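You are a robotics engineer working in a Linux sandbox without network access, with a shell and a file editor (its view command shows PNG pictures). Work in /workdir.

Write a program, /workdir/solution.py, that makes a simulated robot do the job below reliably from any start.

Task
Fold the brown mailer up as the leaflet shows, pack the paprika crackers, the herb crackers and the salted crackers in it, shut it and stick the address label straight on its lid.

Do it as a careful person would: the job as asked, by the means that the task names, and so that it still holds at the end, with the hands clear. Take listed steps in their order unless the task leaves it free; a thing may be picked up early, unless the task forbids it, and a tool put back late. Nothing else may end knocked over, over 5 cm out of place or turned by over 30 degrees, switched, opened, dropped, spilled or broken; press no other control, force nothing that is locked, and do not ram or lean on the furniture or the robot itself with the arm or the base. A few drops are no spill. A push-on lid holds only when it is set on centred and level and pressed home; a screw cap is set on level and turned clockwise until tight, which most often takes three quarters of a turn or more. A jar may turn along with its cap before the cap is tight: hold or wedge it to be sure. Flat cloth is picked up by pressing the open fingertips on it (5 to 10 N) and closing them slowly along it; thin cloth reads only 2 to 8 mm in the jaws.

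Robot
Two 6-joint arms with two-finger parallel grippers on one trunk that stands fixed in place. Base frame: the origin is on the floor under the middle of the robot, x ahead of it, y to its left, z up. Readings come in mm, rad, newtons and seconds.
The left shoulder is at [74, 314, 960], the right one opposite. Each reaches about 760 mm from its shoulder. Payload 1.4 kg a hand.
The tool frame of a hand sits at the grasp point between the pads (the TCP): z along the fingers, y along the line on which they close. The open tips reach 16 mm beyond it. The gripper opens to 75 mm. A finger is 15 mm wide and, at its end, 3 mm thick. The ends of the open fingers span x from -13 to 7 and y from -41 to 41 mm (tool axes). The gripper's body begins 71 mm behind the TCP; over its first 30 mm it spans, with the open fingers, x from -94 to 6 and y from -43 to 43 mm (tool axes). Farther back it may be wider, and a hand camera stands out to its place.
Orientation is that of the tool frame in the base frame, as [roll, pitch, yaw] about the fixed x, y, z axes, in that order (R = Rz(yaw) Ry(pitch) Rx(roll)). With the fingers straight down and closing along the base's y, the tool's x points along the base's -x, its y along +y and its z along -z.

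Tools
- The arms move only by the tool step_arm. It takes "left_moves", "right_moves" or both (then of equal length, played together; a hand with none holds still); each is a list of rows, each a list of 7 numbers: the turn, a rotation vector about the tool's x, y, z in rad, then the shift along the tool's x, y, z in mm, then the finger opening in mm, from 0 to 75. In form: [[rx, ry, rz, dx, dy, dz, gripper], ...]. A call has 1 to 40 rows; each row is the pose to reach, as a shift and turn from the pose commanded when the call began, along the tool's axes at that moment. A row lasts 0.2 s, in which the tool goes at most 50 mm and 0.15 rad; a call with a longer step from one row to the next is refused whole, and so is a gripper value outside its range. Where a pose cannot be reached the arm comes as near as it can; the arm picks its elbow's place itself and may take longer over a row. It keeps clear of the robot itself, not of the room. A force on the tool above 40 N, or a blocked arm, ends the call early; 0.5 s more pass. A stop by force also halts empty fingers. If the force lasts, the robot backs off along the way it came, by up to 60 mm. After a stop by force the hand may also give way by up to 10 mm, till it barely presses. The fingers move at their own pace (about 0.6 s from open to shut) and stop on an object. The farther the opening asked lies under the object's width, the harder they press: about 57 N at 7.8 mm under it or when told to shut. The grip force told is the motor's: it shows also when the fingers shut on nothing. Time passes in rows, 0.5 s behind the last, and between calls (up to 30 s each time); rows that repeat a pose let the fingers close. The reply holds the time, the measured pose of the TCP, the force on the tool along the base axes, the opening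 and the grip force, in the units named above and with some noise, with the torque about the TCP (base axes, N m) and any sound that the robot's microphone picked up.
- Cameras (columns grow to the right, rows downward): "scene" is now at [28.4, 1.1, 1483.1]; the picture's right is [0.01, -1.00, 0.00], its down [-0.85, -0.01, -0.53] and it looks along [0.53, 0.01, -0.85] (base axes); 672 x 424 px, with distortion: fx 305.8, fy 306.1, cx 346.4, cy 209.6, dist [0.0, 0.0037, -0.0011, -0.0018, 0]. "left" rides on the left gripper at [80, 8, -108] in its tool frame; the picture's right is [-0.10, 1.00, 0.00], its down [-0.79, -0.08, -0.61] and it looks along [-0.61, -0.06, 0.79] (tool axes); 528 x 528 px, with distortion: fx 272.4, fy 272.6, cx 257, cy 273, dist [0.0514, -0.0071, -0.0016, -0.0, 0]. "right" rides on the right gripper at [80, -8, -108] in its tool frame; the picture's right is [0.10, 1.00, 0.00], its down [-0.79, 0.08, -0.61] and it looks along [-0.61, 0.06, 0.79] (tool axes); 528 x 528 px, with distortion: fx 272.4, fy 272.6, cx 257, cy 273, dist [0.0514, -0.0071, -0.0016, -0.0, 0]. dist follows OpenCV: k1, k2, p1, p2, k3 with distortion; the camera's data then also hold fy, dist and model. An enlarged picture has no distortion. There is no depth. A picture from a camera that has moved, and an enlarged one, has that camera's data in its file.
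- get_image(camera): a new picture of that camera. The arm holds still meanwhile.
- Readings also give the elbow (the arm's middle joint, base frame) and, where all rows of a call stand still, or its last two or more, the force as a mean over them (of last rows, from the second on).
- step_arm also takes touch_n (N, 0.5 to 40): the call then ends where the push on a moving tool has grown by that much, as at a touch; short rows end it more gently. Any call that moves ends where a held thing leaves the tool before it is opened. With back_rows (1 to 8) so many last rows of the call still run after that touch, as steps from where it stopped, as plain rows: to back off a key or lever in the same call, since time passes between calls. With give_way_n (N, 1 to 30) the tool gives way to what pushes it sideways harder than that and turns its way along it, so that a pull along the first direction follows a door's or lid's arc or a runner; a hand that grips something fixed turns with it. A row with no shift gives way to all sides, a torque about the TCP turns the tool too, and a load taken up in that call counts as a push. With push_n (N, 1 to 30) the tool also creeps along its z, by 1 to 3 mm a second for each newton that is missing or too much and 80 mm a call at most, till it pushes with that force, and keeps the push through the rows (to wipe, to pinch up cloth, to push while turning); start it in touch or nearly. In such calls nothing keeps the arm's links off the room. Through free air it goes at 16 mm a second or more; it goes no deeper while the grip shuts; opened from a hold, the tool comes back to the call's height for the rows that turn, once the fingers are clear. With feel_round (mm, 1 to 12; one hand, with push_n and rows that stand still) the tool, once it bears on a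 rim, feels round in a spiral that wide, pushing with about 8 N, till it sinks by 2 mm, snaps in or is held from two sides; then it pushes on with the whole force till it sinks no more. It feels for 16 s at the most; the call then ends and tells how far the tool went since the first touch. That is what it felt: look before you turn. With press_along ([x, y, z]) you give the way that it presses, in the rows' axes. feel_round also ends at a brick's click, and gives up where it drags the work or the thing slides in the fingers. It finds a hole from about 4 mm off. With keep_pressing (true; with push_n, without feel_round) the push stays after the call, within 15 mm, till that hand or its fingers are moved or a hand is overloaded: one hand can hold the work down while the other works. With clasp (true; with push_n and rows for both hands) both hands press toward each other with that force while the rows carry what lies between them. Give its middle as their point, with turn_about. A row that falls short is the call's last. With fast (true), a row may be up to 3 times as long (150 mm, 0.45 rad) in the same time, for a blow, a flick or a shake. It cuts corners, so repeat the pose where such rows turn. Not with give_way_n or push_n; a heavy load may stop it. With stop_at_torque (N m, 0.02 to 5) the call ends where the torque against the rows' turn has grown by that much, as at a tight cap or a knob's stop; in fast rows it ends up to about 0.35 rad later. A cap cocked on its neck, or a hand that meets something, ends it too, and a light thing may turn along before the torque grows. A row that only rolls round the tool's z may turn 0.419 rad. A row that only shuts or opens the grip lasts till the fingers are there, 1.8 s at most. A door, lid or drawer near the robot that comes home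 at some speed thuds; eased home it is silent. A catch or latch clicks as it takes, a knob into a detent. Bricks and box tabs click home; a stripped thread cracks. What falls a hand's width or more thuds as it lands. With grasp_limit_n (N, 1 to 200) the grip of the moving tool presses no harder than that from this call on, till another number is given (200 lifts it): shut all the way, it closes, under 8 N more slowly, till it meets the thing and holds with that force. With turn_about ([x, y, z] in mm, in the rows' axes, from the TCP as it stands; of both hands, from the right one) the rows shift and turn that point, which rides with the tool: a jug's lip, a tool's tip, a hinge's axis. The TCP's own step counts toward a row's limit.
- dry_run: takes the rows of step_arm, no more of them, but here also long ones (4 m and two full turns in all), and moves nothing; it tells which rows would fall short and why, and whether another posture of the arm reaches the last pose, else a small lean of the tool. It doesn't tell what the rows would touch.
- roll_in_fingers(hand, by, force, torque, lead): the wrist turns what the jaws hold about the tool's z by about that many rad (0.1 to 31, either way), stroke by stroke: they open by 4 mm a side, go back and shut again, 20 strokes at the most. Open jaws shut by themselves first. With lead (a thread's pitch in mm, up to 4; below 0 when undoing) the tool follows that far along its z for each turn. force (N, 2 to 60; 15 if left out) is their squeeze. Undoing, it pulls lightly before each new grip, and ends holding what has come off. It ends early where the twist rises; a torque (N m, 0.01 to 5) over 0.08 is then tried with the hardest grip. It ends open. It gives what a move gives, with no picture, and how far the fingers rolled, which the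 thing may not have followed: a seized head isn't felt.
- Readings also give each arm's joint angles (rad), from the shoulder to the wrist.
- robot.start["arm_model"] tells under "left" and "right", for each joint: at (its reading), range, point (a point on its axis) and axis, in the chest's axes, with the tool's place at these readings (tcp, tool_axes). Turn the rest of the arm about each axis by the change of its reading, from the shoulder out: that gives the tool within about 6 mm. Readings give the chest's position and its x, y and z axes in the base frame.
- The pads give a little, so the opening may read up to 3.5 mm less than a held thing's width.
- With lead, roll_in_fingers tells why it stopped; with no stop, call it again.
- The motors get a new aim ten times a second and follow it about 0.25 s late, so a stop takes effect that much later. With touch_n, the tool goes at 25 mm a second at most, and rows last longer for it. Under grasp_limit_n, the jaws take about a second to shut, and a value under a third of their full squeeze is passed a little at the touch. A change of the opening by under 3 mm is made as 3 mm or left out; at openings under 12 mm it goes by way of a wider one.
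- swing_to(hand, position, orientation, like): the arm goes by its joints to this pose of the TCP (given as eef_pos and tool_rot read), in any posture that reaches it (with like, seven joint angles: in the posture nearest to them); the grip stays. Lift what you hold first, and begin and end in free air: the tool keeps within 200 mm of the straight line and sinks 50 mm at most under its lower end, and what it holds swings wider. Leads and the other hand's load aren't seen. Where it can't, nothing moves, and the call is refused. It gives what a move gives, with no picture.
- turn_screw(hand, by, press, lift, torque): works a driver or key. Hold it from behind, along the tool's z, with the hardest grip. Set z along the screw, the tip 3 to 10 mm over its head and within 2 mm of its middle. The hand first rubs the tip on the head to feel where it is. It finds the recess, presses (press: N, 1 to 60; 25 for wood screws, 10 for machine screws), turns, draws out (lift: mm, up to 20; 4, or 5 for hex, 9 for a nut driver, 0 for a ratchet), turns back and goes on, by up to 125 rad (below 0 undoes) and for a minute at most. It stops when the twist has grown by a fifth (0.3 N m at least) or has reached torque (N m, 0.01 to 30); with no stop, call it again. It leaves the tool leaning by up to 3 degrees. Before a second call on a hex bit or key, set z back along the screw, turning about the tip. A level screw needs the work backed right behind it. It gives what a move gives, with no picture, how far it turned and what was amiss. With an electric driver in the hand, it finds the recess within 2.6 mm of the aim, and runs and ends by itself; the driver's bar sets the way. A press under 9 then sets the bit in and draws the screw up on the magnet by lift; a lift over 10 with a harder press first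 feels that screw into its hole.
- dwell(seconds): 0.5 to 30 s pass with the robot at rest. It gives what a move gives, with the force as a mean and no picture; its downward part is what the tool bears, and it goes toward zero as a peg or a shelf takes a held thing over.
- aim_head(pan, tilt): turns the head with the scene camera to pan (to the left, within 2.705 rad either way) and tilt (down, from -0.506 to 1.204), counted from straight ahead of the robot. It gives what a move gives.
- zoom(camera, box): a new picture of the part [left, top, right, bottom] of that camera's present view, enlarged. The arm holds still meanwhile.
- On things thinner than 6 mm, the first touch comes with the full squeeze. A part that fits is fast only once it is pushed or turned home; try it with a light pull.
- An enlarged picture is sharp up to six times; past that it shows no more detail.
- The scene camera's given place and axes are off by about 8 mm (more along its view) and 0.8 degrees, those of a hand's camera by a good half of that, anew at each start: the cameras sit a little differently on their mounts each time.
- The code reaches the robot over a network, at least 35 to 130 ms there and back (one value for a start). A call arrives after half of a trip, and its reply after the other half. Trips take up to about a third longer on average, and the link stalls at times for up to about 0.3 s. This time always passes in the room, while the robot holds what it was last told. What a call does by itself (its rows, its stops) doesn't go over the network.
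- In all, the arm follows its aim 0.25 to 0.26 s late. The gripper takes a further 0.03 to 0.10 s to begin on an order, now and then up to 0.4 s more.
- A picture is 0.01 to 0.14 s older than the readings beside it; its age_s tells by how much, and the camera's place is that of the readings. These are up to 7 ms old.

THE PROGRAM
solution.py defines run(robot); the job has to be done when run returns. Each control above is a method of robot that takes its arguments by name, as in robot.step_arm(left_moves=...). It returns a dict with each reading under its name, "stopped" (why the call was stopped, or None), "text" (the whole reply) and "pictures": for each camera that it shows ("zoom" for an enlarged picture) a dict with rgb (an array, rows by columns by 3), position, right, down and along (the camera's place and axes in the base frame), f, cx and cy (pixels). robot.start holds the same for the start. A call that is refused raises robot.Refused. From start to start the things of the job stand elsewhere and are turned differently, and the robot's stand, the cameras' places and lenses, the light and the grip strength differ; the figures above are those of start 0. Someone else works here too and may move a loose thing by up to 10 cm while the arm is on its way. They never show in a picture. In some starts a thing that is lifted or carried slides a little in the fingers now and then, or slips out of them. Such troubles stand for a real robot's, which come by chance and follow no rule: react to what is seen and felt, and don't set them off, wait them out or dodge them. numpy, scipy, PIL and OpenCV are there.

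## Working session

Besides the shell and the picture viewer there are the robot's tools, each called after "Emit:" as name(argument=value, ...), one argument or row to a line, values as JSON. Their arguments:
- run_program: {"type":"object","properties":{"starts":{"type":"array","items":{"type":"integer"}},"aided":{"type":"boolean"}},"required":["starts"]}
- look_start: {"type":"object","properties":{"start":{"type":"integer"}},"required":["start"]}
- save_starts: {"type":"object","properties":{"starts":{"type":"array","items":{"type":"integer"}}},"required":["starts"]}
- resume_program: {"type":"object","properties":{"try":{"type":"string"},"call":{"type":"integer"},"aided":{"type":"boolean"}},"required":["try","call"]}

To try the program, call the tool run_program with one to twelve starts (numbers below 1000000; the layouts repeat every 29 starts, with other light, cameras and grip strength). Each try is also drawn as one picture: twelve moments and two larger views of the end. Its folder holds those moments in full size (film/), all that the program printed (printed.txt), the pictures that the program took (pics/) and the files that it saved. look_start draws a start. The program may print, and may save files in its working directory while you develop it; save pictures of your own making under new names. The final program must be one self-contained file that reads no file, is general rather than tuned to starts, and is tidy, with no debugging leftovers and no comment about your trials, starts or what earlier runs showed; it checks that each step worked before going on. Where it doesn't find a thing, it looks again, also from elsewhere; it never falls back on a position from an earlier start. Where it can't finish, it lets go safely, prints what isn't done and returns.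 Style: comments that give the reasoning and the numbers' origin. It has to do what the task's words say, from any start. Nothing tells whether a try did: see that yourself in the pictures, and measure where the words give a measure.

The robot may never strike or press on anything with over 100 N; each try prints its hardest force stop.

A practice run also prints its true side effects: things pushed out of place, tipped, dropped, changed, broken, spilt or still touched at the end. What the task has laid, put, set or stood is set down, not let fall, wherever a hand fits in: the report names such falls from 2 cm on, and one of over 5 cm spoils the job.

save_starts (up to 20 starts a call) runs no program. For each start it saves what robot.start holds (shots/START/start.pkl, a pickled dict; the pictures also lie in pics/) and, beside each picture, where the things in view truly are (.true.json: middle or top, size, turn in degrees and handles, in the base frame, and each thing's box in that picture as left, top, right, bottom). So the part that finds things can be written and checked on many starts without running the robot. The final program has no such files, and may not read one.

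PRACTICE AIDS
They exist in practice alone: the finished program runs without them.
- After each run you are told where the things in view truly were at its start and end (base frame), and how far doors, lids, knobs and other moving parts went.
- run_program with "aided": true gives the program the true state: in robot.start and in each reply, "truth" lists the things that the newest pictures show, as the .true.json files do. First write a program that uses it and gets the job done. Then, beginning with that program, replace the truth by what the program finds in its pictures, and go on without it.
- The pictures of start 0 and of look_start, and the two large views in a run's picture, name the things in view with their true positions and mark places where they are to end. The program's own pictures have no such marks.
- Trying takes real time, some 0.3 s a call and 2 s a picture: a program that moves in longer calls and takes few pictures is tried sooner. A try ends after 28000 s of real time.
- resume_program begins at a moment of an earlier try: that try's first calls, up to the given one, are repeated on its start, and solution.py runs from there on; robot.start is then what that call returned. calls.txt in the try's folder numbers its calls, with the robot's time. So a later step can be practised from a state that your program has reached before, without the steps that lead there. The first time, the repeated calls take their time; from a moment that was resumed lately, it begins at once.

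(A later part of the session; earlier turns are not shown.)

```bash
cd /workdir; bash mk.sh; cp solution.py sol_099.py; rm -rf m_099; cp -r m m_099; awk 'length>124{print FILENAME": "FNR}' m/[a-w]_*.py; sed -n 1,140p m/i_pack.py; sed -n 300,345p m/i_pack.py; sed -n 90,215p m/k_job.py
```

```text
2764 solution.py
# ------------------------------------------------------------------ packing

# The boxes lie side by side, clear of the walls where the lid's wings and tuck flap go in; the left wing will
# lean in by 14 degrees, to 73 mm from the middle. The middle box goes first, as the fingers need a free side.
SLOTS = (0, -52, 42)
SLOT_X = 11.0  # leaves 7 mm to the back wall
PACKER = 'left'  # the tray stands on the left
BOX_WIDTH = 37, 46  # what the jaws read on a box


def box_grip(P, R):
    """For a box with the middle of its underside at P: the hand leans back, away from the upright lid."""
    return at(P + R @ [-3, 0, 7], R @ rot(Y, -35) @ DOWN, 62)


def slot_grip(slot, y, roll, x=SLOT_X, turn=0):
    """At the sides the hand rolls inward, so that its outer finger clears the wall."""
    roll *= np.sign(slot)
    P = np.array([x, y, CARD + CRACKERS[1] / 2 * abs(sin(roll))])
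    return opened(box_grip(P, rot(Z, turn) @ rot(X, roll)), 0)


def reach_in(job, grip):
    job.go({PACKER: [shifted(grip, [-12, 0, 70]), shifted(grip, 15 * Z)]}, 20)
    job.go({PACKER: [shifted(grip, 3 * Z)]}, 5)


def set_down(job, slot):
    """Slide the box to its slot just above the base; the inner finger pushes the middle box along if need be."""
    grip = slot_grip(slot, slot, 8)
    job.go({PACKER: [shifted(grip, 3 * Z), grip, at(force=-Z)]}, 5)
    job.go({PACKER: [at(opening=47)] * 5 + [at(grip.P + [-15, 0, 60]), at(grip.P + [-40, 0, 95])]}, 20)


def set_in(job, slot):
    """A side box goes in close to the wall, where no finger can land on the middle box."""
    entry = slot_grip(slot, 56 * np.sign(slot), 14)
    approach(job, PACKER, shifted(entry, [-25, 0, 100]))
    job.expect_grip(PACKER, *BOX_WIDTH)
    reach_in(job, entry)
    set_down(job, slot)


def shift_box(job, slot, x, y, turn):
    """Grip a packed box again and move it to its slot. Nearer than x = 0, the hand would meet the front wall."""
    grip = opened(slot_grip(slot, y, 10, np.clip(x, 0, SLOT_X), turn), 52)
    approach(job, PACKER, shifted(grip, [-25, 0, 100]))
    reach_in(job, grip)
    job.go({PACKER: [grip] + [opened(grip, 0)] * 2})
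    job.expect_grip(PACKER, *BOX_WIDTH)
    set_down(job, slot)


def best_grip(job, box):
    """The better of the two ways round to grip a box (x, y, height of its underside, turn); None if neither does."""
    P, best = job.axes.T @ (box[:3] - job.origin), (None, 8)
    for turn in (0, 180):
        grip = box_grip(P, rot(Z, box[3] + turn - job.place[2]))
        q, room = job.arms[PACKER].solve(job.origin + (grip.P + [[0, 0, 0], [0, 0, 55]]) @ job.axes.T, job.axes @ grip.R)
        card_gap = hand_gap(grip.P + [[0, 0, 0], [0, 0, 55]], grip.R, 62, card_points(job.angles, ['base'])).min()
        score = min(150 * room.min(), 25, card_gap, job.arms[PACKER].trunk_gap(q[0], 62, NO_LOAD) - 5) - grip.R[0, 0]
        best = max(best, (grip, score), key=lambda pair: pair[1])
    return best[0]


def pull_closer(job, box):
    """A box beyond the grip's reach is raked toward the robot; leaning forward, the arm reaches further."""
    R = rot(Z, (box[3] + 135) % 90 - 45 - job.place[2])
    depth = CRACKERS[0] if abs(cos(box[3])) > 0.7 else CRACKERS[1]
    P = job.axes.T @ (box[:3] - job.origin) + R @ [depth / 2 + 14, 0, 8]
    rake = at(P, R @ rot(Y, -42) @ DOWN, 32)
    job.move(PACKER, shifted(rake, [-15, 0, 45]))
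    job.go({PACKER: [shifted(rake, 16 * Z), rake]}, 8)
    end = shifted(rake, -R[:, 0] * np.clip(box[0] - 535, 40, 130))
    job.go({PACKER: [end, shifted(end, [12, 0, 8]), shifted(end, [12, 0, 60])]}, 12)


def pick_box(job):
    """Take up the next box; one that is out of reach waits till those in front of it are gone."""
    job.overview()
    job.locate_tray()
    boxes = {name: job.find_box(name) for name in BOXES if name not in job.packed}
    boxes = {name: box for name, box in boxes.items() if box is not None}
    if not boxes:
        raise Trouble('the remaining crackers are not to be seen')
    grips = {name: best_grip(job, box) for name, box in boxes.items()}
    name = next((name for name in grips if grips[name]), None)
    if name is None:
        return pull_closer(job, min(boxes.values(), key=lambda box: box[0]))
    box, grip, arm = boxes[name], grips[name], job.arms[PACKER]
    for _ in range(3):
        job.move(PACKER, shifted(grip, 55 * Z))
        seen = job.find_box_below(name, box)
        grip = best_grip(job, seen)
        if not grip:
            raise Trouble(f'the {name} crackers have got out of reach')
        box, moved = seen, norm(seen[:2] - box[:2])
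        if moved < 15:
            break
    job.go({PACKER: [shifted(grip, 25 * Z), grip]}, 15)
    job.go({PACKER: [opened(grip, 0)] * 2}, grasp_limit_n=12)  # holds 25 g well and does not dent the box
    job.expect_grip(PACKER, *BOX_WIDTH)
    arm.burden = Burden(name, 45, arm.row.q)
    job.go({PACKER: [at(grip.P + 60 * Z)]}, 20)


def packing_poses(job):
    job.release()
    job.tray_room = 100  # the hand leans 70 mm over the tray's side to pick a box that lies crosswise
    for slot in SLOTS:
        set_in(job, slot)
    job.release()
    hold_lid(job, CLOSER)


def pack_one(job):
    arm = job.arms[PACKER]
    if any(job.holds.values()):
        bring(job, packing_poses)
        job.release()
    if not arm.burden:
        job.park()
        job.look()
        pick_box(job)
    if arm.burden:
        slot = next(y for y in SLOTS if y not in job.packed.values())
        set_in(job, slot)
        job.packed[arm.burden.name], arm.burden = slot, None
    for _ in range(2):  # a box may have slid in the fingers
        job.park()
        stray = job.stray_box()
        if stray is None:
            break
        shift_box(job, *stray)
    job.park()


# ------------------------------------------------------------------ the lid

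HINGE = np.array([WALL_X, 0, CARD / 2 + LID_X - WALL_X])  # of the lid, once the back wall stands
    job.go({hand: [drawn_back(push(slope, tuck, 24, 40, 0, 0), 4)]}, 20)
    job.go({hand: [push(slope, tuck, 24, 40, 0, 1), push(slope / 2 + 19, tuck + 8, 24, 40, 0, 2),
                   push(38, tuck + 12, 24, 40, 0, 2)]}, 8)
    job.angles.update(lid=54, tuck=tuck + 10)
    job.move(helper, backstop(25))
    job.go({helper: [backstop(2)]}, 10)
    stages = ((37, 80, 25, 39, 1, 2), (36, 92, 27, 38, 2.5, 2), (35, 102, 30, 37, 3.5, 1.5), (35, 110, 32, 36, 4.5, 1.5),
              (29, 110, 32, 34, 4.5, 2), (24, 110, 32, 30, 4.5, 2), (19, 108, 30, 25, 4, 2.5))
    job.go({hand: [push(*stage) for stage in stages], helper: [backstop(0, stage[4]) for stage in stages]}, 5)
    job.go({hand: [push(19, 108, 30, 25, 0, 2.5), press(19, 25, 28, 55, 3), press(10, 22, 25, 75, 4),
                   press(0, 22, 22, 75, 6), press(0, 22, 22, 75, 9)], helper: [backstop(0)] * 2 + [backstop(15)]}, 6)
    job.go({hand: [press(0, 22, 22, 75, 0), press(0, 22, 22, 75, 0, 70)]}, 12)
    job.angles.update(lid=90, tuck=89)


def dab(job, hand, points, newtons):
    """Press a fingertip on each of these points of the lid."""
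    approach(job, hand, at(points[0] + 25 * Z, rot(X, -SIDE[hand] * 20) @ rot(Y, -10) @ DOWN, 0))
    for P in points:
        job.go({hand: [at(P + 12 * Z), at(P + 4 * Z)] + pressing(P, newtons) + [at(P), at(P + 12 * Z)]}, 12)


def shut(job):
    job.release()
    if job.angles['lid'] < 63:
        close_lid(job, CLOSER)
    else:  # the tuck flap is in, but not right down; to close it anew would only drag the mailer along
        dab(job, CLOSER, [np.array([-35, y, LID_TOP]) for y in (-50, 0, 50)], 12)
    job.park()
    job.look('lid')
    missed = {'lid': 52, 'tuck': 53}  # as both spring back if the flap has missed its slot
    if job.angles['lid'] <= 86:
        job.reconsider(**missed)
    elif job.slits_show():
        job.closed = True
    else:
        job.angles.update(missed)
        job.look(*missed)


# ------------------------------------------------------------------ the label

CLOSER = LABELLER = 'right'  # the feeder stands on the right
LABEL_SPOT = np.array([2, -20, LID_TOP])  # as on the leaflet, beside the print on the lid
BITE = 25.0  # the fingertips grip this far in front of the label's middle, on the part that overhangs the feeder
LABEL_TILT = 30.0  # of the fingers, as the label is laid on; it keeps the hand above the front wall
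    def locate_tray(self):
        place = find_tray(self.scene, self.table_z, self.edge_x)
        if place is not None:
            self.things['tray'] = Block(np.array([*place[:2], self.table_z + TRAY[2] / 2]), rot(Z, place[2]), TRAY / 2)

    def locate_feeder(self, label):
        if label is not None:
            axes, length = rot(Z, label[2]), LABEL[0] / 2 + FEEDER_BEHIND + FEEDER[0] / 2
            centre = np.array([*label[:2], self.table_z + FEEDER[2] / 2]) + axes[:, 0] * (length - LABEL[0]) / 2
            self.things['feeder'] = Block(centre, axes, np.array([length, *FEEDER[1:]]) / 2)

    @property
    def belief(self):
        return np.r_[self.place, list(self.angles.values())]

    def believe(self, state):
        self.place = state[:3]
        self.angles.update(zip(PANELS, state[3:]))

    def sight_of(self, state, margin=35):
        card = card_points(dict(zip(PANELS, state[3:])))
        return Sight(self.zoom_on(card @ rot(Z, state[2]).T + [*state[:2], self.table_z], margin), self)

    def loose_panels(self):
        """A rolled side fixes its own panels and both walls."""
        return [name for name in ORDER[1:] if not any(
            name in ('front', 'back') or name.startswith(side) and 'wing' not in name for side in self.rolled)]

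    def look(self, *doubtful):
        """Update the mailer's place and folds; the doubtful folds may well be other than thought."""
        trust = {name: 12 if name in doubtful else 60 for name in ['base'] * ('base' in doubtful) + self.loose_panels()}
        sight = self.sight_of(self.belief)
        state = sight.fit(self.belief, trust)
        for margin in (130, 400):
            if sight.share_seen(state) > 0.78:
                break
            # It is not where it was thought: search ever more of the table, with the largest panel at any angle.
            wide, name = self.sight_of(self.belief, margin), 'lid' if self.rolled else 'back'
            states = self.belief[None]
            for _ in range(2):
                states = wide.search(states[0], name, np.r_[self.angles[name], 0:91:10])
                states = states[np.argsort(-wide.scores(states))]
            states = np.array([state] + [wide.fit(guess, trust) for guess in states[:2]])
            state = states[wide.scores(states).argmax()]
            sight = self.sight_of(state)
            state = sight.fit(state, trust)
        if sight.share_seen(state) < 0.6:
            raise Trouble('the mailer is not to be made out')
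        self.believe(state)

    def look_afresh(self):
        self.look(*ORDER[1:])

    def reconsider(self, **angles):
        """Believe these angles instead, if the picture fits them better."""
        sight, guess = self.sight_of(self.belief), np.r_[self.place, list({**self.angles, **angles}.values())]
        states = np.array([self.belief, sight.fit(guess, dict.fromkeys(angles, 12))])
        self.believe(states[sight.scores(states).argmax()])

    def stays_put(self):
        """Whether the mailer is still where it was last seen; an arm may hide much of it."""
        sight = self.sight_of(self.belief)
        state = sight.refine(self.belief, self.loose_panels(), (20, 12, 6, 3))
        return np.abs(state[:3] - self.place).max() < 6 and sight.share_seen(state) > 0.5

    def expect_grip(self, hand, low=1.3, high=4.5):
        if not low < self.width(hand) < high:
            raise Trouble(f'the {hand} hand has not got what it should hold')

    def expect_at(self, hand, within):
        if self.miss(hand) > within:
            raise Trouble(f'the {hand} hand has not got where it should be')

    def hears_click(self):
        """Whether something has clicked since this was last asked."""
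        heard, self.heard = self.heard, ''
        return 'click' in heard

    def find_box(self, name, packed=False):
        """x, y, height of the underside and turn of a cracker box, or None. It is sought first where it should be."""
        tray = self.things.get('tray')
        areas = [(self.place[:2], (100, 115))] * packed + ([(tray.centre[:2], (170, 170))] if tray else [])
        areas += [((self.edge_x + x, y), (150, 170)) for x in (120, 360) for y in (300, 60, 540, -180)]
        for middle, half in areas:
            view = self.zoom_on(np.r_[middle, self.table_z][None], max(half))
            place = find_crackers(view, name, self.table_z + TRAY[2], self.edge_x, middle=middle, half=half)
            if place is not None:
                on_tray = tray and block_gap(np.r_[place[:2], tray.centre[2]], tray) < 0
                inside = (np.abs((place - self.place) @ self.axes)[:2] < (WALL_X, SIDE_Y)).all()
                floor = TRAY[2] - CRACKERS[2] if on_tray else CARD * inside
                return np.array([*place[:2], self.table_z + floor, place[2]])
        return None

    def hand_view(self, hand):
        view = View(self.robot.get_image(camera=hand)['pictures'][hand])
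        P, R = self.arms[hand].pose(self.true_joints(hand))
        view.P, view.R = P + R @ self.eyes[hand][0], R @ self.eyes[hand][1]
        return view

    def find_box_below(self, name, box):
        """The box again, from the hand that hovers over it. If no camera sees it, the hand itself hides it."""
        place = find_crackers(self.hand_view(PACKER), name, box[2] + CRACKERS[2], self.edge_x, middle=box, half=(80, 80))
        if place is not None:
            return np.array([*place[:2], box[2], place[2]])
        seen = self.find_box(name)
        return box if seen is None or norm(seen[:2] - box[:2]) < 25 else seen

    def stray_box(self):
        """Slot, x, y and turn of a packed box that would be in the way of the next one, the tuck flap or the left wing.
        One that lies nowhere near its slot has to be packed anew."""
        self.look()
        for name, slot in list(self.packed.items()):
            box = self.find_box(name, packed=True)
            if box is not None:
                (x, y, _), turn = (box[:3] - self.origin) @ self.axes, (box[3] - self.place[2] + 90) % 180 - 90
                if abs(x) > 40 or abs(y - slot) > 30 or abs(turn) > 35:
                    del self.packed[name]
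                elif x < -10 or y > 51 or abs(y - slot) > 16 or abs(turn) > 15:
                    return slot, x, y, turn
        return None

    def slits_show(self):
        """From the head, a half-open lid has nearly the outline of a shut one. But only beside a shut one
        a slit runs all along either side wall; it is under a third as bright as the lid."""
        view = self.zoom_on(self.card() @ self.axes.T + self.origin, 35)
        x, y = np.mgrid[-45:46:5, 76:94:0.5]
```

```bash
cd /workdir; time timeout 300 python3 fake.py 4 2>&1 | tail -15; python3 -m pyflakes solution.py 2>&1 | head
```

```text
== layout 4 (426, 41, -11) edge 285 label (426, -313, -87)
  raise back wall  58s+ 2 ->(400,71,-15)
  raise front wall  29s+ 2 ->(400,71,-10) ->(400,71,30)
  fold right ears   29s+ 5 ->(390,71,5)
  fold left ears i  42s+ 5 ->(450,-9,5)
  raise side wall   19s+ 3 ->(450,-9,10)
  raise side wall   32s+ 2 ->(450,121,15)
  roll side wall 1  58s+ 5 ->(430,41,-10)
  roll side wall 2  52s+ 4 ->(430,121,-10)
  pack crack box 1  28s+ 2 ->(430,91,-10)
  fold lid's flaps  92s+ 4 ->(430,-9,0)
The label lies 0.0 degrees from straight.
  stick label on  55s+ 3 feeder@peel_label=-11
  total 567 s + cpu 43
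python3.13: No module named pyflakes
real	0m46.377s
user	0m45.026s
sys	0m1.914s
```

```bash
cd /workdir; d=$(ls -d */097* 097* 2>/dev/null | head -20); for f in $d; do echo $f $(stat -c '%w | %y' $f | sed 's/\.[0-9]* +0000//g') $(ls $f/pics 2>/dev/null | wc -l) $(ls -t --time-style=full-iso -l $f/pics 2>/dev/null | sed -n '2p;$p' | awk '{print $7}' | cut -c1-8); done
```

```text
runs/097_start126 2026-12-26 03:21:09 | 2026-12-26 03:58:49 212 00:00:00 00:00:00
runs/097_start127 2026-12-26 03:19:10 | 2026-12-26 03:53:59 210 00:00:00 00:00:00
runs/097_start128 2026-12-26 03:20:08 | 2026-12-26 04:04:22 252 00:00:00 00:00:00
runs/097_start129 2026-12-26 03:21:07 | 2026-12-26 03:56:06 214 00:00:00 00:00:00
runs/097_start130 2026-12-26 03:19:15 | 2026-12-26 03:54:56 210 00:00:00 00:00:00
runs/097_start131 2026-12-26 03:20:03 | 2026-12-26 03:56:41 210 00:00:00 00:00:00
runs/097_start132 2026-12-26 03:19:11 | 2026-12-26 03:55:23 224 00:00:00 00:00:00
runs/097_start133 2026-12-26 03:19:09 | 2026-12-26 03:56:02 206 00:00:00 00:00:00
runs/097_start134 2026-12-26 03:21:05 | 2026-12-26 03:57:06 218 00:00:00 00:00:00
runs/097_start143 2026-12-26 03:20:01 | 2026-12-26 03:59:39 228 00:00:00 00:00:00
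runs/097_start144 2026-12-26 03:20:04 | 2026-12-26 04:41:00 242 00:00:00 00:00:00
runs/097_start149 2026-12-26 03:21:10 | 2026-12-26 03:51:53 286 00:00:00 00:00:00
```

Emit:
run_program(
  starts=[178,157,135,136,137,138,139,140,141,142,145,146],
)

```text
start 178: the program ran to its end; ended at 740 s after 371 calls; force stops 0; side effects: none; picture: runs/099_start178/film.png
truly, at the start (base frame, mm): brown mailer middle [426.0, 41.0, 741.0], turned -101.0 degrees; paprika crackers middle [432.0, 415.0, 753.0], turned -94.0 degrees; brown mailer inside top [430.0, 40.0, 743.0], turned -101.0 degrees; herb crackers middle [506.0, 406.0, 753.0], turned -101.0 degrees; salted crackers middle [581.0, 396.0, 753.0], turned -95.0 degrees; address label middle [426.0, -313.0, 815.0], turned -87.0 degrees; brown mailer right front ear middle [321.0, -61.0, 741.0], turned to -0.0 degrees (shut 90.0, open 0.0); brown mailer front wall middle [343.0, 57.0, 741.0], turned to 0.0 degrees (shut 90.0, open 0.0); brown mailer right outer wall middle [402.0, -84.0, 741.0], turned to -0.0 degrees (shut 90.0, open 0.0); brown mailer right wall top middle [396.0, -116.0, 741.0], turned to 0.0 degrees (shut 90.0, open 0.0); brown mailer right inner wall middle [390.0, -147.0, 741.0], turned to 0.0 degrees (shut 90.0, open 0.0); brown mailer right back ear middle [486.0, -93.0, 741.0], turned to 0.0 degrees (shut 90.0, open 0.0); brown mailer left front ear middle [367.0, 175.0, 741.0], turned to -0.0 degrees (shut 90.0, open 0.0); brown mailer back wall middle [511.0, 24.0, 741.0], turned to -0.0 degrees (shut 90.0, open 0.0); brown mailer left outer wall middle [451.0, 166.0, 741.0], turned to -0.0 degrees (shut 90.0, open 0.0); brown mailer right lid wing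 middle [573.0, -98.0, 741.0], turned to 0.0 degrees (shut 90.0, open 0.0)
truly, at the end (base frame, mm): brown mailer middle [426.0, -5.0, 741.0], turned -85.0 degrees; salted crackers middle [429.0, 41.0, 752.0], turned -175.0 degrees; address label middle [431.0, -29.0, 799.0], turned -85.0 degrees; label feeder middle [469.0, -311.0, 777.0], turned -87.0 degrees; order tray middle [506.0, 406.0, 746.0], turned -97.0 degrees; brown mailer right wall top middle [435.0, -100.0, 799.0], turned to 92.6 degrees (shut 90.0, open 0.0); brown mailer left wall top middle [417.0, 89.0, 799.0], turned to 92.1 degrees (shut 90.0, open 0.0); brown mailer right front ear middle [403.0, -103.0, 770.0], turned to 89.5 degrees (shut 90.0, open 0.0); brown mailer right outer wall middle [435.0, -104.0, 771.0], turned to 89.5 degrees (shut 90.0, open 0.0); brown mailer right lid wing middle [434.0, -92.0, 776.0], turned to 90.2 degrees (shut 90.0, open 0.0); brown mailer right inner wall middle [434.0, -96.0, 771.0], turned to 86.7 degrees (shut 90.0, open 0.0); brown mailer left outer wall middle [416.0, 93.0, 771.0], turned to 89.5 degrees (shut 90.0, open 0.0); brown mailer left inner wall middle [417.0, 86.0, 771.0], turned to 87.2 degrees (shut 90.0, open 0.0); brown mailer left front ear middle [385.0, 86.0, 770.0], turned to 89.5 degrees (shut 90.0, open 0.0); brown mailer left lid wing middle [418.0, 76.0, 776.0], turned to 103.1 degrees (shut 90.0, open 0.0)
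truly, parts that move: brown mailer right front ear turns from 90 (shut) to 0 (open) degrees: -0 at the start, -0 to 145.5 on the way, 89.5 at the end; brown mailer front wall turns from 90 (shut) to 0 (open) degrees: 0 at the start, -3.9 to 128.1 on the way, 89.2 at the end; brown mailer right outer wall turns from 90 (shut) to 0 (open) degrees: -0 at the start, -0 to 90.4 on the way, 89.5 at the end; brown mailer right wall top turns from 90 (shut) to 0 (open) degrees: 0 at the start, 0 to 98.6 on the way, 92.6 at the end; brown mailer right inner wall turns from 90 (shut) to 0 (open) degrees: 0 at the start, 0 to 109.7 on the way, 86.7 at the end; brown mailer right back ear turns from 90 (shut) to 0 (open) degrees: 0 at the start, 0 to 151.4 on the way, 89.5 at the end; brown mailer left front ear turns from 90 (shut) to 0 (open) degrees: -0 at the start, -0 to 143.6 on the way, 89.5 at the end; brown mailer back wall turns from 90 (shut) to 0 (open) degrees: -0 at the start, -1.2 to 91.3 on the way, 91.1 at the end
The label lies 0.3 degrees from straight.
The mailer is packed, shut and labelled.

start 157: the program ran to its end; ended at 558 s after 290 calls; force stops 0; side effects: none; picture: runs/099_start157/film.png
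truly, at the start (base frame, mm): brown mailer middle [426.0, 37.0, 741.0], turned -83.0 degrees; paprika crackers middle [512.0, 366.0, 753.0], turned -86.0 degrees; brown mailer inside top [430.0, 37.0, 743.0], turned -83.0 degrees; herb crackers middle [587.0, 367.0, 753.0], turned -93.0 degrees; salted crackers middle [662.0, 368.0, 753.0], turned -87.0 degrees; address label middle [386.0, -326.0, 815.0], turned -77.0 degrees; brown mailer left inner wall middle [403.0, 227.0, 741.0], turned to 0.0 degrees (shut 90.0, open 0.0); brown mailer left front ear middle [328.0, 146.0, 741.0], turned to -0.0 degrees (shut 90.0, open 0.0); brown mailer left wall top middle [407.0, 195.0, 741.0], turned to 0.0 degrees (shut 90.0, open 0.0); brown mailer left outer wall middle [410.0, 163.0, 741.0], turned to -0.0 degrees (shut 90.0, open 0.0); brown mailer right front ear middle [357.0, -92.0, 741.0], turned to -0.0 degrees (shut 90.0, open 0.0); brown mailer front wall middle [341.0, 26.0, 741.0], turned to 0.0 degrees (shut 90.0, open 0.0); brown mailer right outer wall middle [441.0, -90.0, 741.0], turned to -0.0 degrees (shut 90.0, open 0.0); brown mailer left back ear middle [495.0, 166.0, 741.0], turned to 0.0 degrees (shut 90.0, open 0.0); brown mailer right wall top middle [445.0, -122.0, 741.0], turned to 0.0 degrees (shut 90.0, open 0.0); brown mailer right inner wall middle [449.0, -153.0, 741.0], turned to 0.0 degrees (shut 90.0, open 0.0)
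truly, at the end (base frame, mm): brown mailer middle [402.0, 56.0, 741.0], turned -99.0 degrees; paprika crackers middle [412.0, 54.0, 752.0], turned -10.0 degrees; brown mailer inside top [406.0, 56.0, 743.0], turned -99.0 degrees; herb crackers middle [587.0, 367.0, 753.0], turned -93.0 degrees; salted crackers middle [662.0, 368.0, 753.0], turned -87.0 degrees; address label middle [386.0, -326.0, 815.0], turned -77.0 degrees; label feeder middle [428.0, -317.0, 777.0], turned -77.0 degrees; brown mailer left lid wing middle [480.0, 153.0, 855.0], turned to -4.2 degrees (shut 90.0, open 0.0); brown mailer left wall top middle [418.0, 150.0, 799.0], turned to 92.2 degrees (shut 90.0, open 0.0); brown mailer tuck flap middle [463.0, 46.0, 935.0], turned to 1.3 degrees (shut 90.0, open 0.0); brown mailer left front ear middle [387.0, 156.0, 770.0], turned to 89.5 degrees (shut 90.0, open 0.0); brown mailer left outer wall middle [419.0, 154.0, 771.0], turned to 89.5 degrees (shut 90.0, open 0.0); order tray middle [587.0, 367.0, 746.0], turned -89.0 degrees; brown mailer left inner wall middle [418.0, 147.0, 771.0], turned to 87.1 degrees (shut 90.0, open 0.0); brown mailer right lid wing middle [444.0, -60.0, 855.0], turned to -2.0 degrees (shut 90.0, open 0.0); brown mailer lid middle [461.0, 47.0, 854.0], turned to -1.2 degrees (shut 90.0, open 0.0)
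truly, parts that move: brown mailer left inner wall turns from 90 (shut) to 0 (open) degrees: 0 at the start, 0 to 111.2 on the way, 87.1 at the end; brown mailer left front ear turns from 90 (shut) to 0 (open) degrees: -0 at the start, -0 to 145.9 on the way, 89.5 at the end; brown mailer left wall top turns from 90 (shut) to 0 (open) degrees: 0 at the start, -0.2 to 98.8 on the way, 92.2 at the end; brown mailer left outer wall turns from 90 (shut) to 0 (open) degrees: -0 at the start, -1.7 to 90.5 on the way, 89.5 at the end; brown mailer right front ear turns from 90 (shut) to 0 (open) degrees: -0 at the start, -0 to 146.5 on the way, 89.5 at the end; brown mailer front wall turns from 90 (shut) to 0 (open) degrees: 0 at the start, -3.5 to 129.1 on the way, 89.2 at the end; brown mailer right outer wall turns from 90 (shut) to 0 (open) degrees: -0 at the start, -0 to 90.4 on the way, 89.5 at the end; brown mailer left back ear turns from 90 (shut) to 0 (open) degrees: 0 at the start, 0 to 155 on the way, 89.5 at the end
pack cracker box 2: the herb crackers have got out of reach
pack cracker box 2: the herb crackers have got out of reach
pack cracker box 2: the herb crackers have got out of reach
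pack cracker box 2: the herb crackers have got out of reach
Not done: pack cracker box 2, pack cracker box 3, fold the lid's flaps, shut the lid, stick the label on

start 135: the program ran to its end; ended at 734 s after 380 calls; force stops 0; side effects: none; picture: runs/099_start135/film.png
truly, at the start (base frame, mm): brown mailer middle [387.0, -47.0, 741.0], turned -78.0 degrees; paprika crackers middle [621.0, 208.0, 753.0], turned 72.0 degrees; brown mailer inside top [390.0, -46.0, 743.0], turned -78.0 degrees; herb crackers middle [551.0, 235.0, 753.0], turned 65.0 degrees; salted crackers middle [481.0, 262.0, 753.0], turned 71.0 degrees; address label middle [412.0, -481.0, 815.0], turned -75.0 degrees; brown mailer right front ear middle [329.0, -182.0, 741.0], turned to -0.0 degrees (shut 90.0, open 0.0); brown mailer front wall middle [303.0, -65.0, 741.0], turned to -0.0 degrees (shut 90.0, open 0.0); brown mailer right outer wall middle [413.0, -172.0, 741.0], turned to -0.0 degrees (shut 90.0, open 0.0); brown mailer right wall top middle [420.0, -203.0, 741.0], turned to 0.0 degrees (shut 90.0, open 0.0); brown mailer right inner wall middle [427.0, -234.0, 741.0], turned to 0.0 degrees (shut 90.0, open 0.0); brown mailer left front ear middle [279.0, 52.0, 741.0], turned to -0.0 degrees (shut 90.0, open 0.0); brown mailer right back ear middle [494.0, -146.0, 741.0], turned to 0.0 degrees (shut 90.0, open 0.0); brown mailer back wall middle [470.0, -29.0, 741.0], turned to -0.0 degrees (shut 90.0, open 0.0); brown mailer left outer wall middle [360.0, 78.0, 741.0], turned to -0.0 degrees (shut 90.0, open 0.0); brown mailer left wall top middle [353.0, 109.0, 741.0], turned to 0.0 degrees (shut 90.0, open 0.0)
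truly, at the end (base frame, mm): brown mailer middle [420.0, -40.0, 741.0], turned -85.0 degrees; paprika crackers middle [424.0, 11.0, 752.0], turned 4.0 degrees; address label middle [420.0, -61.0, 799.0], turned -85.0 degrees; label feeder middle [454.0, -470.0, 777.0], turned -75.0 degrees; brown mailer right wall top middle [429.0, -135.0, 799.0], turned to 91.6 degrees (shut 90.0, open 0.0); order tray middle [551.0, 235.0, 746.0], turned 69.0 degrees; brown mailer right front ear middle [397.0, -138.0, 769.0], turned to 89.5 degrees (shut 90.0, open 0.0); brown mailer right outer wall middle [429.0, -139.0, 771.0], turned to 89.5 degrees (shut 90.0, open 0.0); brown mailer right lid wing middle [429.0, -127.0, 776.0], turned to 90.0 degrees (shut 90.0, open 0.0); brown mailer right inner wall middle [428.0, -132.0, 771.0], turned to 87.7 degrees (shut 90.0, open 0.0); brown mailer left wall top middle [412.0, 54.0, 799.0], turned to 92.5 degrees (shut 90.0, open 0.0)
truly, parts that move: brown mailer right front ear turns from 90 (shut) to 0 (open) degrees: -0 at the start, -0 to 149.2 on the way, 89.5 at the end; brown mailer front wall turns from 90 (shut) to 0 (open) degrees: -0 at the start, -3.9 to 129.3 on the way, 89.3 at the end; brown mailer right outer wall turns from 90 (shut) to 0 (open) degrees: -0 at the start, -2.2 to 90.5 on the way, 89.5 at the end; brown mailer right wall top turns from 90 (shut) to 0 (open) degrees: 0 at the start, -0.2 to 97.7 on the way, 91.6 at the end; brown mailer right inner wall turns from 90 (shut) to 0 (open) degrees: 0 at the start, 0 to 110.4 on the way, 87.7 at the end; brown mailer left front ear turns from 90 (shut) to 0 (open) degrees: -0 at the start, -0 to 140.9 on the way, 89.5 at the end; brown mailer right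 back ear turns from 90 (shut) to 0 (open) degrees: 0 at the start, -0.6 to 154.1 on the way, 89.5 at the end; brown mailer back wall turns from 90 (shut) to 0 (open) degrees: -0 at the start, -1.1 to 91.3 on the way, 91.1 at the end
The label lies 0.0 degrees from straight.
The mailer is packed, shut and labelled.

start 136: the program ran to its end; ended at 787 s after 375 calls; force stops 0; side effects: none; picture: runs/099_start136/film.png
truly, at the start (base frame, mm): brown mailer middle [415.0, -60.0, 741.0], turned -95.0 degrees; paprika crackers middle [390.0, 270.0, 753.0], turned -87.0 degrees; brown mailer inside top [419.0, -61.0, 743.0], turned -95.0 degrees; herb crackers middle [465.0, 270.0, 753.0], turned -94.0 degrees; salted crackers middle [540.0, 270.0, 753.0], turned -88.0 degrees; address label middle [376.0, -406.0, 815.0], turned -99.0 degrees; brown mailer right front ear middle [321.0, -173.0, 741.0], turned to -0.0 degrees (shut 90.0, open 0.0); brown mailer front wall middle [330.0, -53.0, 741.0], turned to 0.0 degrees (shut 90.0, open 0.0); brown mailer right outer wall middle [404.0, -187.0, 741.0], turned to -0.0 degrees (shut 90.0, open 0.0); brown mailer right wall top middle [401.0, -220.0, 741.0], turned to 0.0 degrees (shut 90.0, open 0.0); brown mailer right inner wall middle [399.0, -251.0, 741.0], turned to 0.0 degrees (shut 90.0, open 0.0); brown mailer right back ear middle [488.0, -187.0, 741.0], turned to 0.0 degrees (shut 90.0, open 0.0); brown mailer left front ear middle [341.0, 66.0, 741.0], turned to -0.0 degrees (shut 90.0, open 0.0); brown mailer back wall middle [500.0, -67.0, 741.0], turned to -0.0 degrees (shut 90.0, open 0.0); brown mailer left outer wall middle [425.0, 67.0, 741.0], turned to -0.0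 degrees (shut 90.0, open 0.0); brown mailer left wall top middle [428.0, 99.0, 741.0], turned to 0.0 degrees (shut 90.0, open 0.0)
truly, at the end (base frame, mm): brown mailer middle [432.0, -6.0, 741.0], turned -84.0 degrees; salted crackers middle [436.0, 42.0, 752.0], turned 7.0 degrees; address label middle [436.0, -27.0, 799.0], turned -84.0 degrees; label feeder middle [419.0, -413.0, 777.0], turned -99.0 degrees; order tray middle [465.0, 270.0, 746.0], turned -90.0 degrees; brown mailer right wall top middle [442.0, -100.0, 799.0], turned to 92.6 degrees (shut 90.0, open 0.0); spice jar middle [173.0, -623.0, 1340.0], turned -177.0 degrees; brown mailer left wall top middle [422.0, 89.0, 799.0], turned to 92.2 degrees (shut 90.0, open 0.0); brown mailer right front ear middle [410.0, -104.0, 769.0], turned to 89.5 degrees (shut 90.0, open 0.0); brown mailer right outer wall middle [442.0, -104.0, 771.0], turned to 89.5 degrees (shut 90.0, open 0.0); brown mailer right lid wing middle [442.0, -92.0, 776.0], turned to 90.9 degrees (shut 90.0, open 0.0); brown mailer right inner wall middle [442.0, -97.0, 771.0], turned to 86.7 degrees (shut 90.0, open 0.0); brown mailer left outer wall middle [422.0, 92.0, 771.0], turned to 89.5 degrees (shut 90.0, open 0.0); brown mailer left front ear middle [391.0, 86.0, 769.0], turned to 89.5 degrees (shut 90.0, open 0.0); brown mailer left inner wall middle [423.0, 85.0, 771.0], turned to 87.1 degrees (shut 90.0, open 0.0); brown mailer left lid wing middle [424.0, 76.0, 776.0], turned to 103.1 degrees (shut 90.0, open 0.0)
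truly, parts that move: brown mailer right front ear turns from 90 (shut) to 0 (open) degrees: -0 at the start, -0 to 147.8 on the way, 89.5 at the end; brown mailer front wall turns from 90 (shut) to 0 (open) degrees: 0 at the start, -3.8 to 128.5 on the way, 89.3 at the end; brown mailer right outer wall turns from 90 (shut) to 0 (open) degrees: -0 at the start, -0.9 to 90.4 on the way, 89.5 at the end; brown mailer right wall top turns from 90 (shut) to 0 (open) degrees: 0 at the start, -0.1 to 98.5 on the way, 92.6 at the end; brown mailer right inner wall turns from 90 (shut) to 0 (open) degrees: 0 at the start, 0 to 110 on the way, 86.7 at the end; brown mailer right back ear turns from 90 (shut) to 0 (open) degrees: 0 at the start, 0 to 150.2 on the way, 89.5 at the end; brown mailer left front ear turns from 90 (shut) to 0 (open) degrees: -0 at the start, -0 to 147.6 on the way, 89.5 at the end; brown mailer back wall turns from 90 (shut) to 0 (open) degrees: -0 at the start, -2.5 to 91.3 on the way, 91.1 at the end
The label lies 0.3 degrees from straight.
The mailer is packed, shut and labelled.

start 137: the program ran to its end; ended at 770 s after 402 calls; force stops 0; side effects: none; picture: runs/099_start137/film.png
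truly, at the start (base frame, mm): brown mailer middle [477.0, 36.0, 741.0], turned -97.0 degrees; paprika crackers middle [695.0, 321.0, 753.0], turned 80.0 degrees; brown mailer inside top [481.0, 36.0, 743.0], turned -97.0 degrees; herb crackers middle [622.0, 338.0, 753.0], turned 73.0 degrees; salted crackers middle [548.0, 354.0, 753.0], turned 79.0 degrees; address label middle [469.0, -372.0, 815.0], turned -86.0 degrees; brown mailer right front ear middle [379.0, -72.0, 741.0], turned to -0.0 degrees (shut 90.0, open 0.0); brown mailer front wall middle [393.0, 47.0, 741.0], turned to 0.0 degrees (shut 90.0, open 0.0); brown mailer right wall top middle [457.0, -122.0, 741.0], turned to 0.0 degrees (shut 90.0, open 0.0); brown mailer right outer wall middle [461.0, -90.0, 741.0], turned to -0.0 degrees (shut 90.0, open 0.0); brown mailer right inner wall middle [453.0, -154.0, 741.0], turned to 0.0 degrees (shut 90.0, open 0.0); brown mailer right back ear middle [546.0, -93.0, 741.0], turned to 0.0 degrees (shut 90.0, open 0.0); brown mailer left front ear middle [409.0, 166.0, 741.0], turned to -0.0 degrees (shut 90.0, open 0.0); brown mailer back wall middle [562.0, 25.0, 741.0], turned to -0.0 degrees (shut 90.0, open 0.0); brown mailer left outer wall middle [493.0, 163.0, 741.0], turned to -0.0 degrees (shut 90.0, open 0.0); label feeder middle [512.0, -369.0, 777.0], turned -86.0 degrees
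truly, at the end (base frame, mm): brown mailer middle [430.0, -22.0, 741.0], turned -85.0 degrees; paprika crackers middle [436.0, 26.0, 752.0], turned 4.0 degrees; address label middle [434.0, -46.0, 799.0], turned -85.0 degrees; label feeder middle [512.0, -369.0, 777.0], turned -86.0 degrees; brown mailer right wall top middle [438.0, -117.0, 799.0], turned to 92.4 degrees (shut 90.0, open 0.0); brown mailer right outer wall middle [438.0, -120.0, 771.0], turned to 89.5 degrees (shut 90.0, open 0.0); brown mailer right front ear middle [406.0, -120.0, 769.0], turned to 89.5 degrees (shut 90.0, open 0.0); brown mailer right lid wing middle [437.0, -109.0, 776.0], turned to 90.4 degrees (shut 90.0, open 0.0); brown mailer right inner wall middle [437.0, -113.0, 771.0], turned to 86.8 degrees (shut 90.0, open 0.0); order tray middle [621.0, 338.0, 746.0], turned 77.0 degrees; brown mailer left wall top middle [421.0, 73.0, 799.0], turned to 92.3 degrees (shut 90.0, open 0.0); brown mailer left outer wall middle [421.0, 76.0, 771.0], turned to 89.5 degrees (shut 90.0, open 0.0); brown mailer left front ear middle [390.0, 70.0, 769.0], turned to 89.5 degrees (shut 90.0, open 0.0); brown mailer left inner wall middle [422.0, 69.0, 771.0], turned to 87.0 degrees (shut 90.0, open 0.0)
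truly, parts that move: brown mailer right front ear turns from 90 (shut) to 0 (open) degrees: -0 at the start, -0 to 146.6 on the way, 89.5 at the end; brown mailer front wall turns from 90 (shut) to 0 (open) degrees: 0 at the start, -3.9 to 128.6 on the way, 89.3 at the end; brown mailer right wall top turns from 90 (shut) to 0 (open) degrees: 0 at the start, -0.1 to 98.6 on the way, 92.4 at the end; brown mailer right outer wall turns from 90 (shut) to 0 (open) degrees: -0 at the start, -0 to 90.5 on the way, 89.5 at the end; brown mailer right inner wall turns from 90 (shut) to 0 (open) degrees: 0 at the start, 0 to 110.2 on the way, 86.8 at the end; brown mailer right back ear turns from 90 (shut) to 0 (open) degrees: 0 at the start, 0 to 154.1 on the way, 89.5 at the end; brown mailer left front ear turns from 90 (shut) to 0 (open) degrees: -0 at the start, -0 to 144.6 on the way, 89.5 at the end; brown mailer back wall turns from 90 (shut) to 0 (open) degrees: -0 at the start, -1.1 to 91.3 on the way, 91.1 at the end
The label lies 0.5 degrees from straight.
The mailer is packed, shut and labelled.

start 138: the program ran to its end; ended at 784 s after 385 calls; force stops 0; side effects: none; picture: runs/099_start138/film.png
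truly, at the start (base frame, mm): brown mailer middle [471.0, -16.0, 741.0], turned -77.0 degrees; paprika crackers middle [552.0, 314.0, 753.0], turned 92.0 degrees; brown mailer inside top [475.0, -15.0, 743.0], turned -77.0 degrees; herb crackers middle [477.0, 315.0, 753.0], turned 85.0 degrees; salted crackers middle [402.0, 317.0, 753.0], turned 91.0 degrees; address label middle [492.0, -400.0, 815.0], turned -90.0 degrees; brown mailer front wall middle [388.0, -35.0, 741.0], turned to 0.0 degrees (shut 90.0, open 0.0); brown mailer right front ear middle [417.0, -152.0, 741.0], turned to -0.0 degrees (shut 90.0, open 0.0); brown mailer left front ear middle [362.0, 81.0, 741.0], turned to -0.0 degrees (shut 90.0, open 0.0); brown mailer right outer wall middle [500.0, -140.0, 741.0], turned to -0.0 degrees (shut 90.0, open 0.0); brown mailer right wall top middle [508.0, -171.0, 741.0], turned to 0.0 degrees (shut 90.0, open 0.0); brown mailer left outer wall middle [442.0, 108.0, 741.0], turned to -0.0 degrees (shut 90.0, open 0.0); brown mailer right inner wall middle [515.0, -202.0, 741.0], turned to 0.0 degrees (shut 90.0, open 0.0); brown mailer left wall top middle [434.0, 140.0, 741.0], turned to 0.0 degrees (shut 90.0, open 0.0); brown mailer left inner wall middle [427.0, 171.0, 741.0], turned to 0.0 degrees (shut 90.0, open 0.0); brown mailer back wall middle [555.0, 4.0, 741.0], turned to -0.0 degrees (shut 90.0, open 0.0)
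truly, at the end (base frame, mm): brown mailer middle [411.0, -6.0, 741.0], turned -85.0 degrees; paprika crackers middle [418.0, 45.0, 752.0], turned -176.0 degrees; address label middle [418.0, -26.0, 799.0], turned -84.0 degrees; label feeder middle [535.0, -400.0, 777.0], turned -90.0 degrees; order tray middle [476.0, 315.0, 746.0], turned 89.0 degrees; brown mailer right wall top middle [420.0, -101.0, 799.0], turned to 92.3 degrees (shut 90.0, open 0.0); brown mailer left wall top middle [403.0, 89.0, 799.0], turned to 92.4 degrees (shut 90.0, open 0.0); brown mailer right front ear middle [388.0, -104.0, 770.0], turned to 89.5 degrees (shut 90.0, open 0.0); brown mailer right outer wall middle [420.0, -104.0, 771.0], turned to 89.5 degrees (shut 90.0, open 0.0); brown mailer right lid wing middle [420.0, -92.0, 776.0], turned to 90.4 degrees (shut 90.0, open 0.0); brown mailer right inner wall middle [420.0, -97.0, 771.0], turned to 87.0 degrees (shut 90.0, open 0.0); brown mailer left outer wall middle [402.0, 92.0, 771.0], turned to 89.5 degrees (shut 90.0, open 0.0); brown mailer left front ear middle [371.0, 86.0, 770.0], turned to 89.5 degrees (shut 90.0, open 0.0); brown mailer left inner wall middle [403.0, 85.0, 771.0], turned to 86.8 degrees (shut 90.0, open 0.0); brown mailer left lid wing middle [404.0, 76.0, 776.0], turned to 103.1 degrees (shut 90.0, open 0.0)
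truly, parts that move: brown mailer front wall turns from 90 (shut) to 0 (open) degrees: 0 at the start, -3.7 to 128.7 on the way, 89.2 at the end; brown mailer right front ear turns from 90 (shut) to 0 (open) degrees: -0 at the start, -0 to 146.8 on the way, 89.5 at the end; brown mailer left front ear turns from 90 (shut) to 0 (open) degrees: -0 at the start, -0 to 145.9 on the way, 89.5 at the end; brown mailer right outer wall turns from 90 (shut) to 0 (open) degrees: -0 at the start, -1.9 to 90.5 on the way, 89.5 at the end; brown mailer right wall top turns from 90 (shut) to 0 (open) degrees: 0 at the start, -0.2 to 96.4 on the way, 92.3 at the end; brown mailer left outer wall turns from 90 (shut) to 0 (open) degrees: -0 at the start, -0 to 90.4 on the way, 89.5 at the end; brown mailer right inner wall turns from 90 (shut) to 0 (open) degrees: 0 at the start, 0 to 110.6 on the way, 87 at the end; brown mailer left wall top turns from 90 (shut) to 0 (open) degrees: 0 at the start, -0.1 to 98.7 on the way, 92.4 at the end
The label lies 0.5 degrees from straight.
The mailer is packed, shut and labelled.

start 139: the program ran to its end; ended at 751 s after 378 calls; force stops 0; side effects: none; picture: runs/099_start139/film.png
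truly, at the start (base frame, mm): brown mailer middle [425.0, -49.0, 741.0], turned -92.0 degrees; paprika crackers middle [385.0, 280.0, 753.0], turned -86.0 degrees; brown mailer inside top [429.0, -49.0, 743.0], turned -92.0 degrees; herb crackers middle [460.0, 281.0, 753.0], turned -93.0 degrees; salted crackers middle [535.0, 283.0, 753.0], turned -87.0 degrees; address label middle [405.0, -407.0, 815.0], turned -100.0 degrees; brown mailer right front ear middle [337.0, -167.0, 741.0], turned to -0.0 degrees (shut 90.0, open 0.0); brown mailer front wall middle [340.0, -47.0, 741.0], turned to 0.0 degrees (shut 90.0, open 0.0); brown mailer right outer wall middle [421.0, -177.0, 741.0], turned to -0.0 degrees (shut 90.0, open 0.0); brown mailer right wall top middle [420.0, -209.0, 741.0], turned to 0.0 degrees (shut 90.0, open 0.0); brown mailer right inner wall middle [419.0, -241.0, 741.0], turned to 0.0 degrees (shut 90.0, open 0.0); brown mailer left front ear middle [345.0, 73.0, 741.0], turned to -0.0 degrees (shut 90.0, open 0.0); brown mailer right back ear middle [506.0, -172.0, 741.0], turned to 0.0 degrees (shut 90.0, open 0.0); brown mailer back wall middle [511.0, -52.0, 741.0], turned to -0.0 degrees (shut 90.0, open 0.0); brown mailer left outer wall middle [429.0, 78.0, 741.0], turned to -0.0 degrees (shut 90.0, open 0.0); brown mailer left wall top middle [430.0, 110.0, 741.0], turned to 0.0 degrees (shut 90.0, open 0.0)
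truly, at the end (base frame, mm): brown mailer middle [419.0, -13.0, 741.0], turned -84.0 degrees; salted crackers middle [420.0, 33.0, 752.0], turned 5.0 degrees; address label middle [418.0, -36.0, 799.0], turned -85.0 degrees; label feeder middle [447.0, -415.0, 777.0], turned -100.0 degrees; order tray middle [460.0, 281.0, 746.0], turned -89.0 degrees; brown mailer right wall top middle [428.0, -107.0, 799.0], turned to 92.8 degrees (shut 90.0, open 0.0); brown mailer left wall top middle [409.0, 82.0, 799.0], turned to 91.6 degrees (shut 90.0, open 0.0); brown mailer right front ear middle [397.0, -110.0, 769.0], turned to 89.5 degrees (shut 90.0, open 0.0); brown mailer right outer wall middle [429.0, -111.0, 771.0], turned to 89.5 degrees (shut 90.0, open 0.0); brown mailer right lid wing middle [428.0, -99.0, 776.0], turned to 90.2 degrees (shut 90.0, open 0.0); brown mailer right inner wall middle [428.0, -104.0, 771.0], turned to 86.5 degrees (shut 90.0, open 0.0); brown mailer right back ear middle [459.0, -104.0, 769.0], turned to 89.5 degrees (shut 90.0, open 0.0); brown mailer left outer wall middle [409.0, 85.0, 771.0], turned to 89.5 degrees (shut 90.0, open 0.0); brown mailer left inner wall middle [410.0, 78.0, 771.0], turned to 87.7 degrees (shut 90.0, open 0.0); brown mailer left front ear middle [377.0, 79.0, 769.0], turned to 89.5 degrees (shut 90.0, open 0.0); brown mailer left lid wing middle [411.0, 69.0, 776.0], turned to 103.2 degrees (shut 90.0, open 0.0)
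truly, parts that move: brown mailer right front ear turns from 90 (shut) to 0 (open) degrees: -0 at the start, -0 to 146.2 on the way, 89.5 at the end; brown mailer front wall turns from 90 (shut) to 0 (open) degrees: 0 at the start, -4.2 to 128.6 on the way, 89.3 at the end; brown mailer right outer wall turns from 90 (shut) to 0 (open) degrees: -0 at the start, -1.5 to 90.4 on the way, 89.5 at the end; brown mailer right wall top turns from 90 (shut) to 0 (open) degrees: 0 at the start, -0.2 to 98.6 on the way, 92.8 at the end; brown mailer right inner wall turns from 90 (shut) to 0 (open) degrees: 0 at the start, 0 to 109.4 on the way, 86.5 at the end; brown mailer left front ear turns from 90 (shut) to 0 (open) degrees: -0 at the start, -0 to 143.6 on the way, 89.5 at the end; brown mailer right back ear turns from 90 (shut) to 0 (open) degrees: 0 at the start, -0.1 to 152.8 on the way, 89.5 at the end; brown mailer back wall turns from 90 (shut) to 0 (open) degrees: -0 at the start, -2 to 91.3 on the way, 91.1 at the end
The label lies 1.1 degrees from straight.
The mailer is packed, shut and labelled.

start 140: the program ran to its end; ended at 758 s after 383 calls; force stops 0; side effects: none; picture: runs/099_start140/film.png
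truly, at the start (base frame, mm): brown mailer middle [478.0, -14.0, 741.0], turned -84.0 degrees; paprika crackers middle [440.0, 320.0, 753.0], turned -87.0 degrees; brown mailer inside top [482.0, -14.0, 743.0], turned -84.0 degrees; herb crackers middle [515.0, 320.0, 753.0], turned -94.0 degrees; salted crackers middle [590.0, 320.0, 753.0], turned -88.0 degrees; address label middle [445.0, -369.0, 815.0], turned -86.0 degrees; label feeder middle [488.0, -366.0, 777.0], turned -86.0 degrees; brown mailer right inner wall middle [497.0, -205.0, 741.0], turned to 0.0 degrees (shut 90.0, open 0.0); brown mailer right front ear middle [406.0, -142.0, 741.0], turned to -0.0 degrees (shut 90.0, open 0.0); brown mailer right wall top middle [494.0, -173.0, 741.0], turned to 0.0 degrees (shut 90.0, open 0.0); brown mailer right outer wall middle [491.0, -141.0, 741.0], turned to -0.0 degrees (shut 90.0, open 0.0); order tray middle [515.0, 320.0, 746.0], turned -90.0 degrees; spice jar middle [420.0, -573.0, 1340.0], turned 168.0 degrees
truly, at the end (base frame, mm): brown mailer middle [428.0, -26.0, 741.0], turned -85.0 degrees; salted crackers middle [435.0, 24.0, 752.0], turned 5.0 degrees; address label middle [428.0, -49.0, 799.0], turned -85.0 degrees; label feeder middle [488.0, -366.0, 777.0], turned -86.0 degrees; order tray middle [515.0, 320.0, 746.0], turned -90.0 degrees; brown mailer right wall top middle [437.0, -121.0, 799.0], turned to 92.3 degrees (shut 90.0, open 0.0); brown mailer right front ear middle [405.0, -124.0, 769.0], turned to 89.5 degrees (shut 90.0, open 0.0); brown mailer right outer wall middle [437.0, -124.0, 771.0], turned to 89.5 degrees (shut 90.0, open 0.0); brown mailer right lid wing middle [437.0, -113.0, 776.0], turned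 to 90.7 degrees (shut 90.0, open 0.0); brown mailer right inner wall middle [437.0, -117.0, 771.0], turned to 87.0 degrees (shut 90.0, open 0.0); brown mailer left wall top middle [419.0, 69.0, 799.0], turned to 92.7 degrees (shut 90.0, open 0.0); bag of roasted peanuts middle [86.0, -578.0, 1385.0], turned 179.0 degrees; brown mailer left outer wall middle [419.0, 72.0, 771.0], turned to 89.5 degrees (shut 90.0, open 0.0)
truly, parts that move: brown mailer right inner wall turns from 90 (shut) to 0 (open) degrees: 0 at the start, 0 to 109.8 on the way, 87 at the end; brown mailer right front ear turns from 90 (shut) to 0 (open) degrees: -0 at the start, -0 to 146.4 on the way, 89.5 at the end; brown mailer right wall top turns from 90 (shut) to 0 (open) degrees: 0 at the start, -0.2 to 98.4 on the way, 92.3 at the end; brown mailer right outer wall turns from 90 (shut) to 0 (open) degrees: -0 at the start, -2 to 90.5 on the way, 89.5 at the end; brown mailer left inner wall turns from 90 (shut) to 0 (open) degrees: 0 at the start, 0 to 110 on the way, 86.6 at the end; brown mailer left wall top turns from 90 (shut) to 0 (open) degrees: 0 at the start, -0.1 to 98.5 on the way, 92.7 at the end; brown mailer left outer wall turns from 90 (shut) to 0 (open) degrees: -0 at the start, -0 to 90.3 on the way, 89.5 at the end; brown mailer left back ear turns from 90 (shut) to 0 (open) degrees: 0 at the start, -0.4 to 151 on the way, 89.5 at the end
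The label lies 0.1 degrees from straight.
The mailer is packed, shut and labelled.

start 141: the program ran to its end; ended at 740 s after 371 calls; force stops 0; side effects: none; picture: runs/099_start141/film.png
truly, at the start (base frame, mm): brown mailer middle [405.0, -10.0, 741.0], turned -77.0 degrees; paprika crackers middle [414.0, 355.0, 753.0], turned -84.0 degrees; brown mailer inside top [409.0, -9.0, 743.0], turned -77.0 degrees; herb crackers middle [489.0, 358.0, 753.0], turned -91.0 degrees; salted crackers middle [563.0, 362.0, 753.0], turned -85.0 degrees; address label middle [434.0, -369.0, 815.0], turned -89.0 degrees; label feeder middle [477.0, -368.0, 777.0], turned -89.0 degrees; brown mailer right inner wall middle [449.0, -196.0, 741.0], turned to 0.0 degrees (shut 90.0, open 0.0); brown mailer right front ear middle [350.0, -145.0, 741.0], turned to -0.0 degrees (shut 90.0, open 0.0); brown mailer right wall top middle [441.0, -165.0, 741.0], turned to 0.0 degrees (shut 90.0, open 0.0); order tray middle [489.0, 358.0, 746.0], turned -87.0 degrees; brown mailer right outer wall middle [434.0, -134.0, 741.0], turned to -0.0 degrees (shut 90.0, open 0.0); brown mailer right back ear middle [514.0, -107.0, 741.0], turned to 0.0 degrees (shut 90.0, open 0.0); brown mailer front wall middle [322.0, -29.0, 741.0], turned to 0.0 degrees (shut 90.0, open 0.0)
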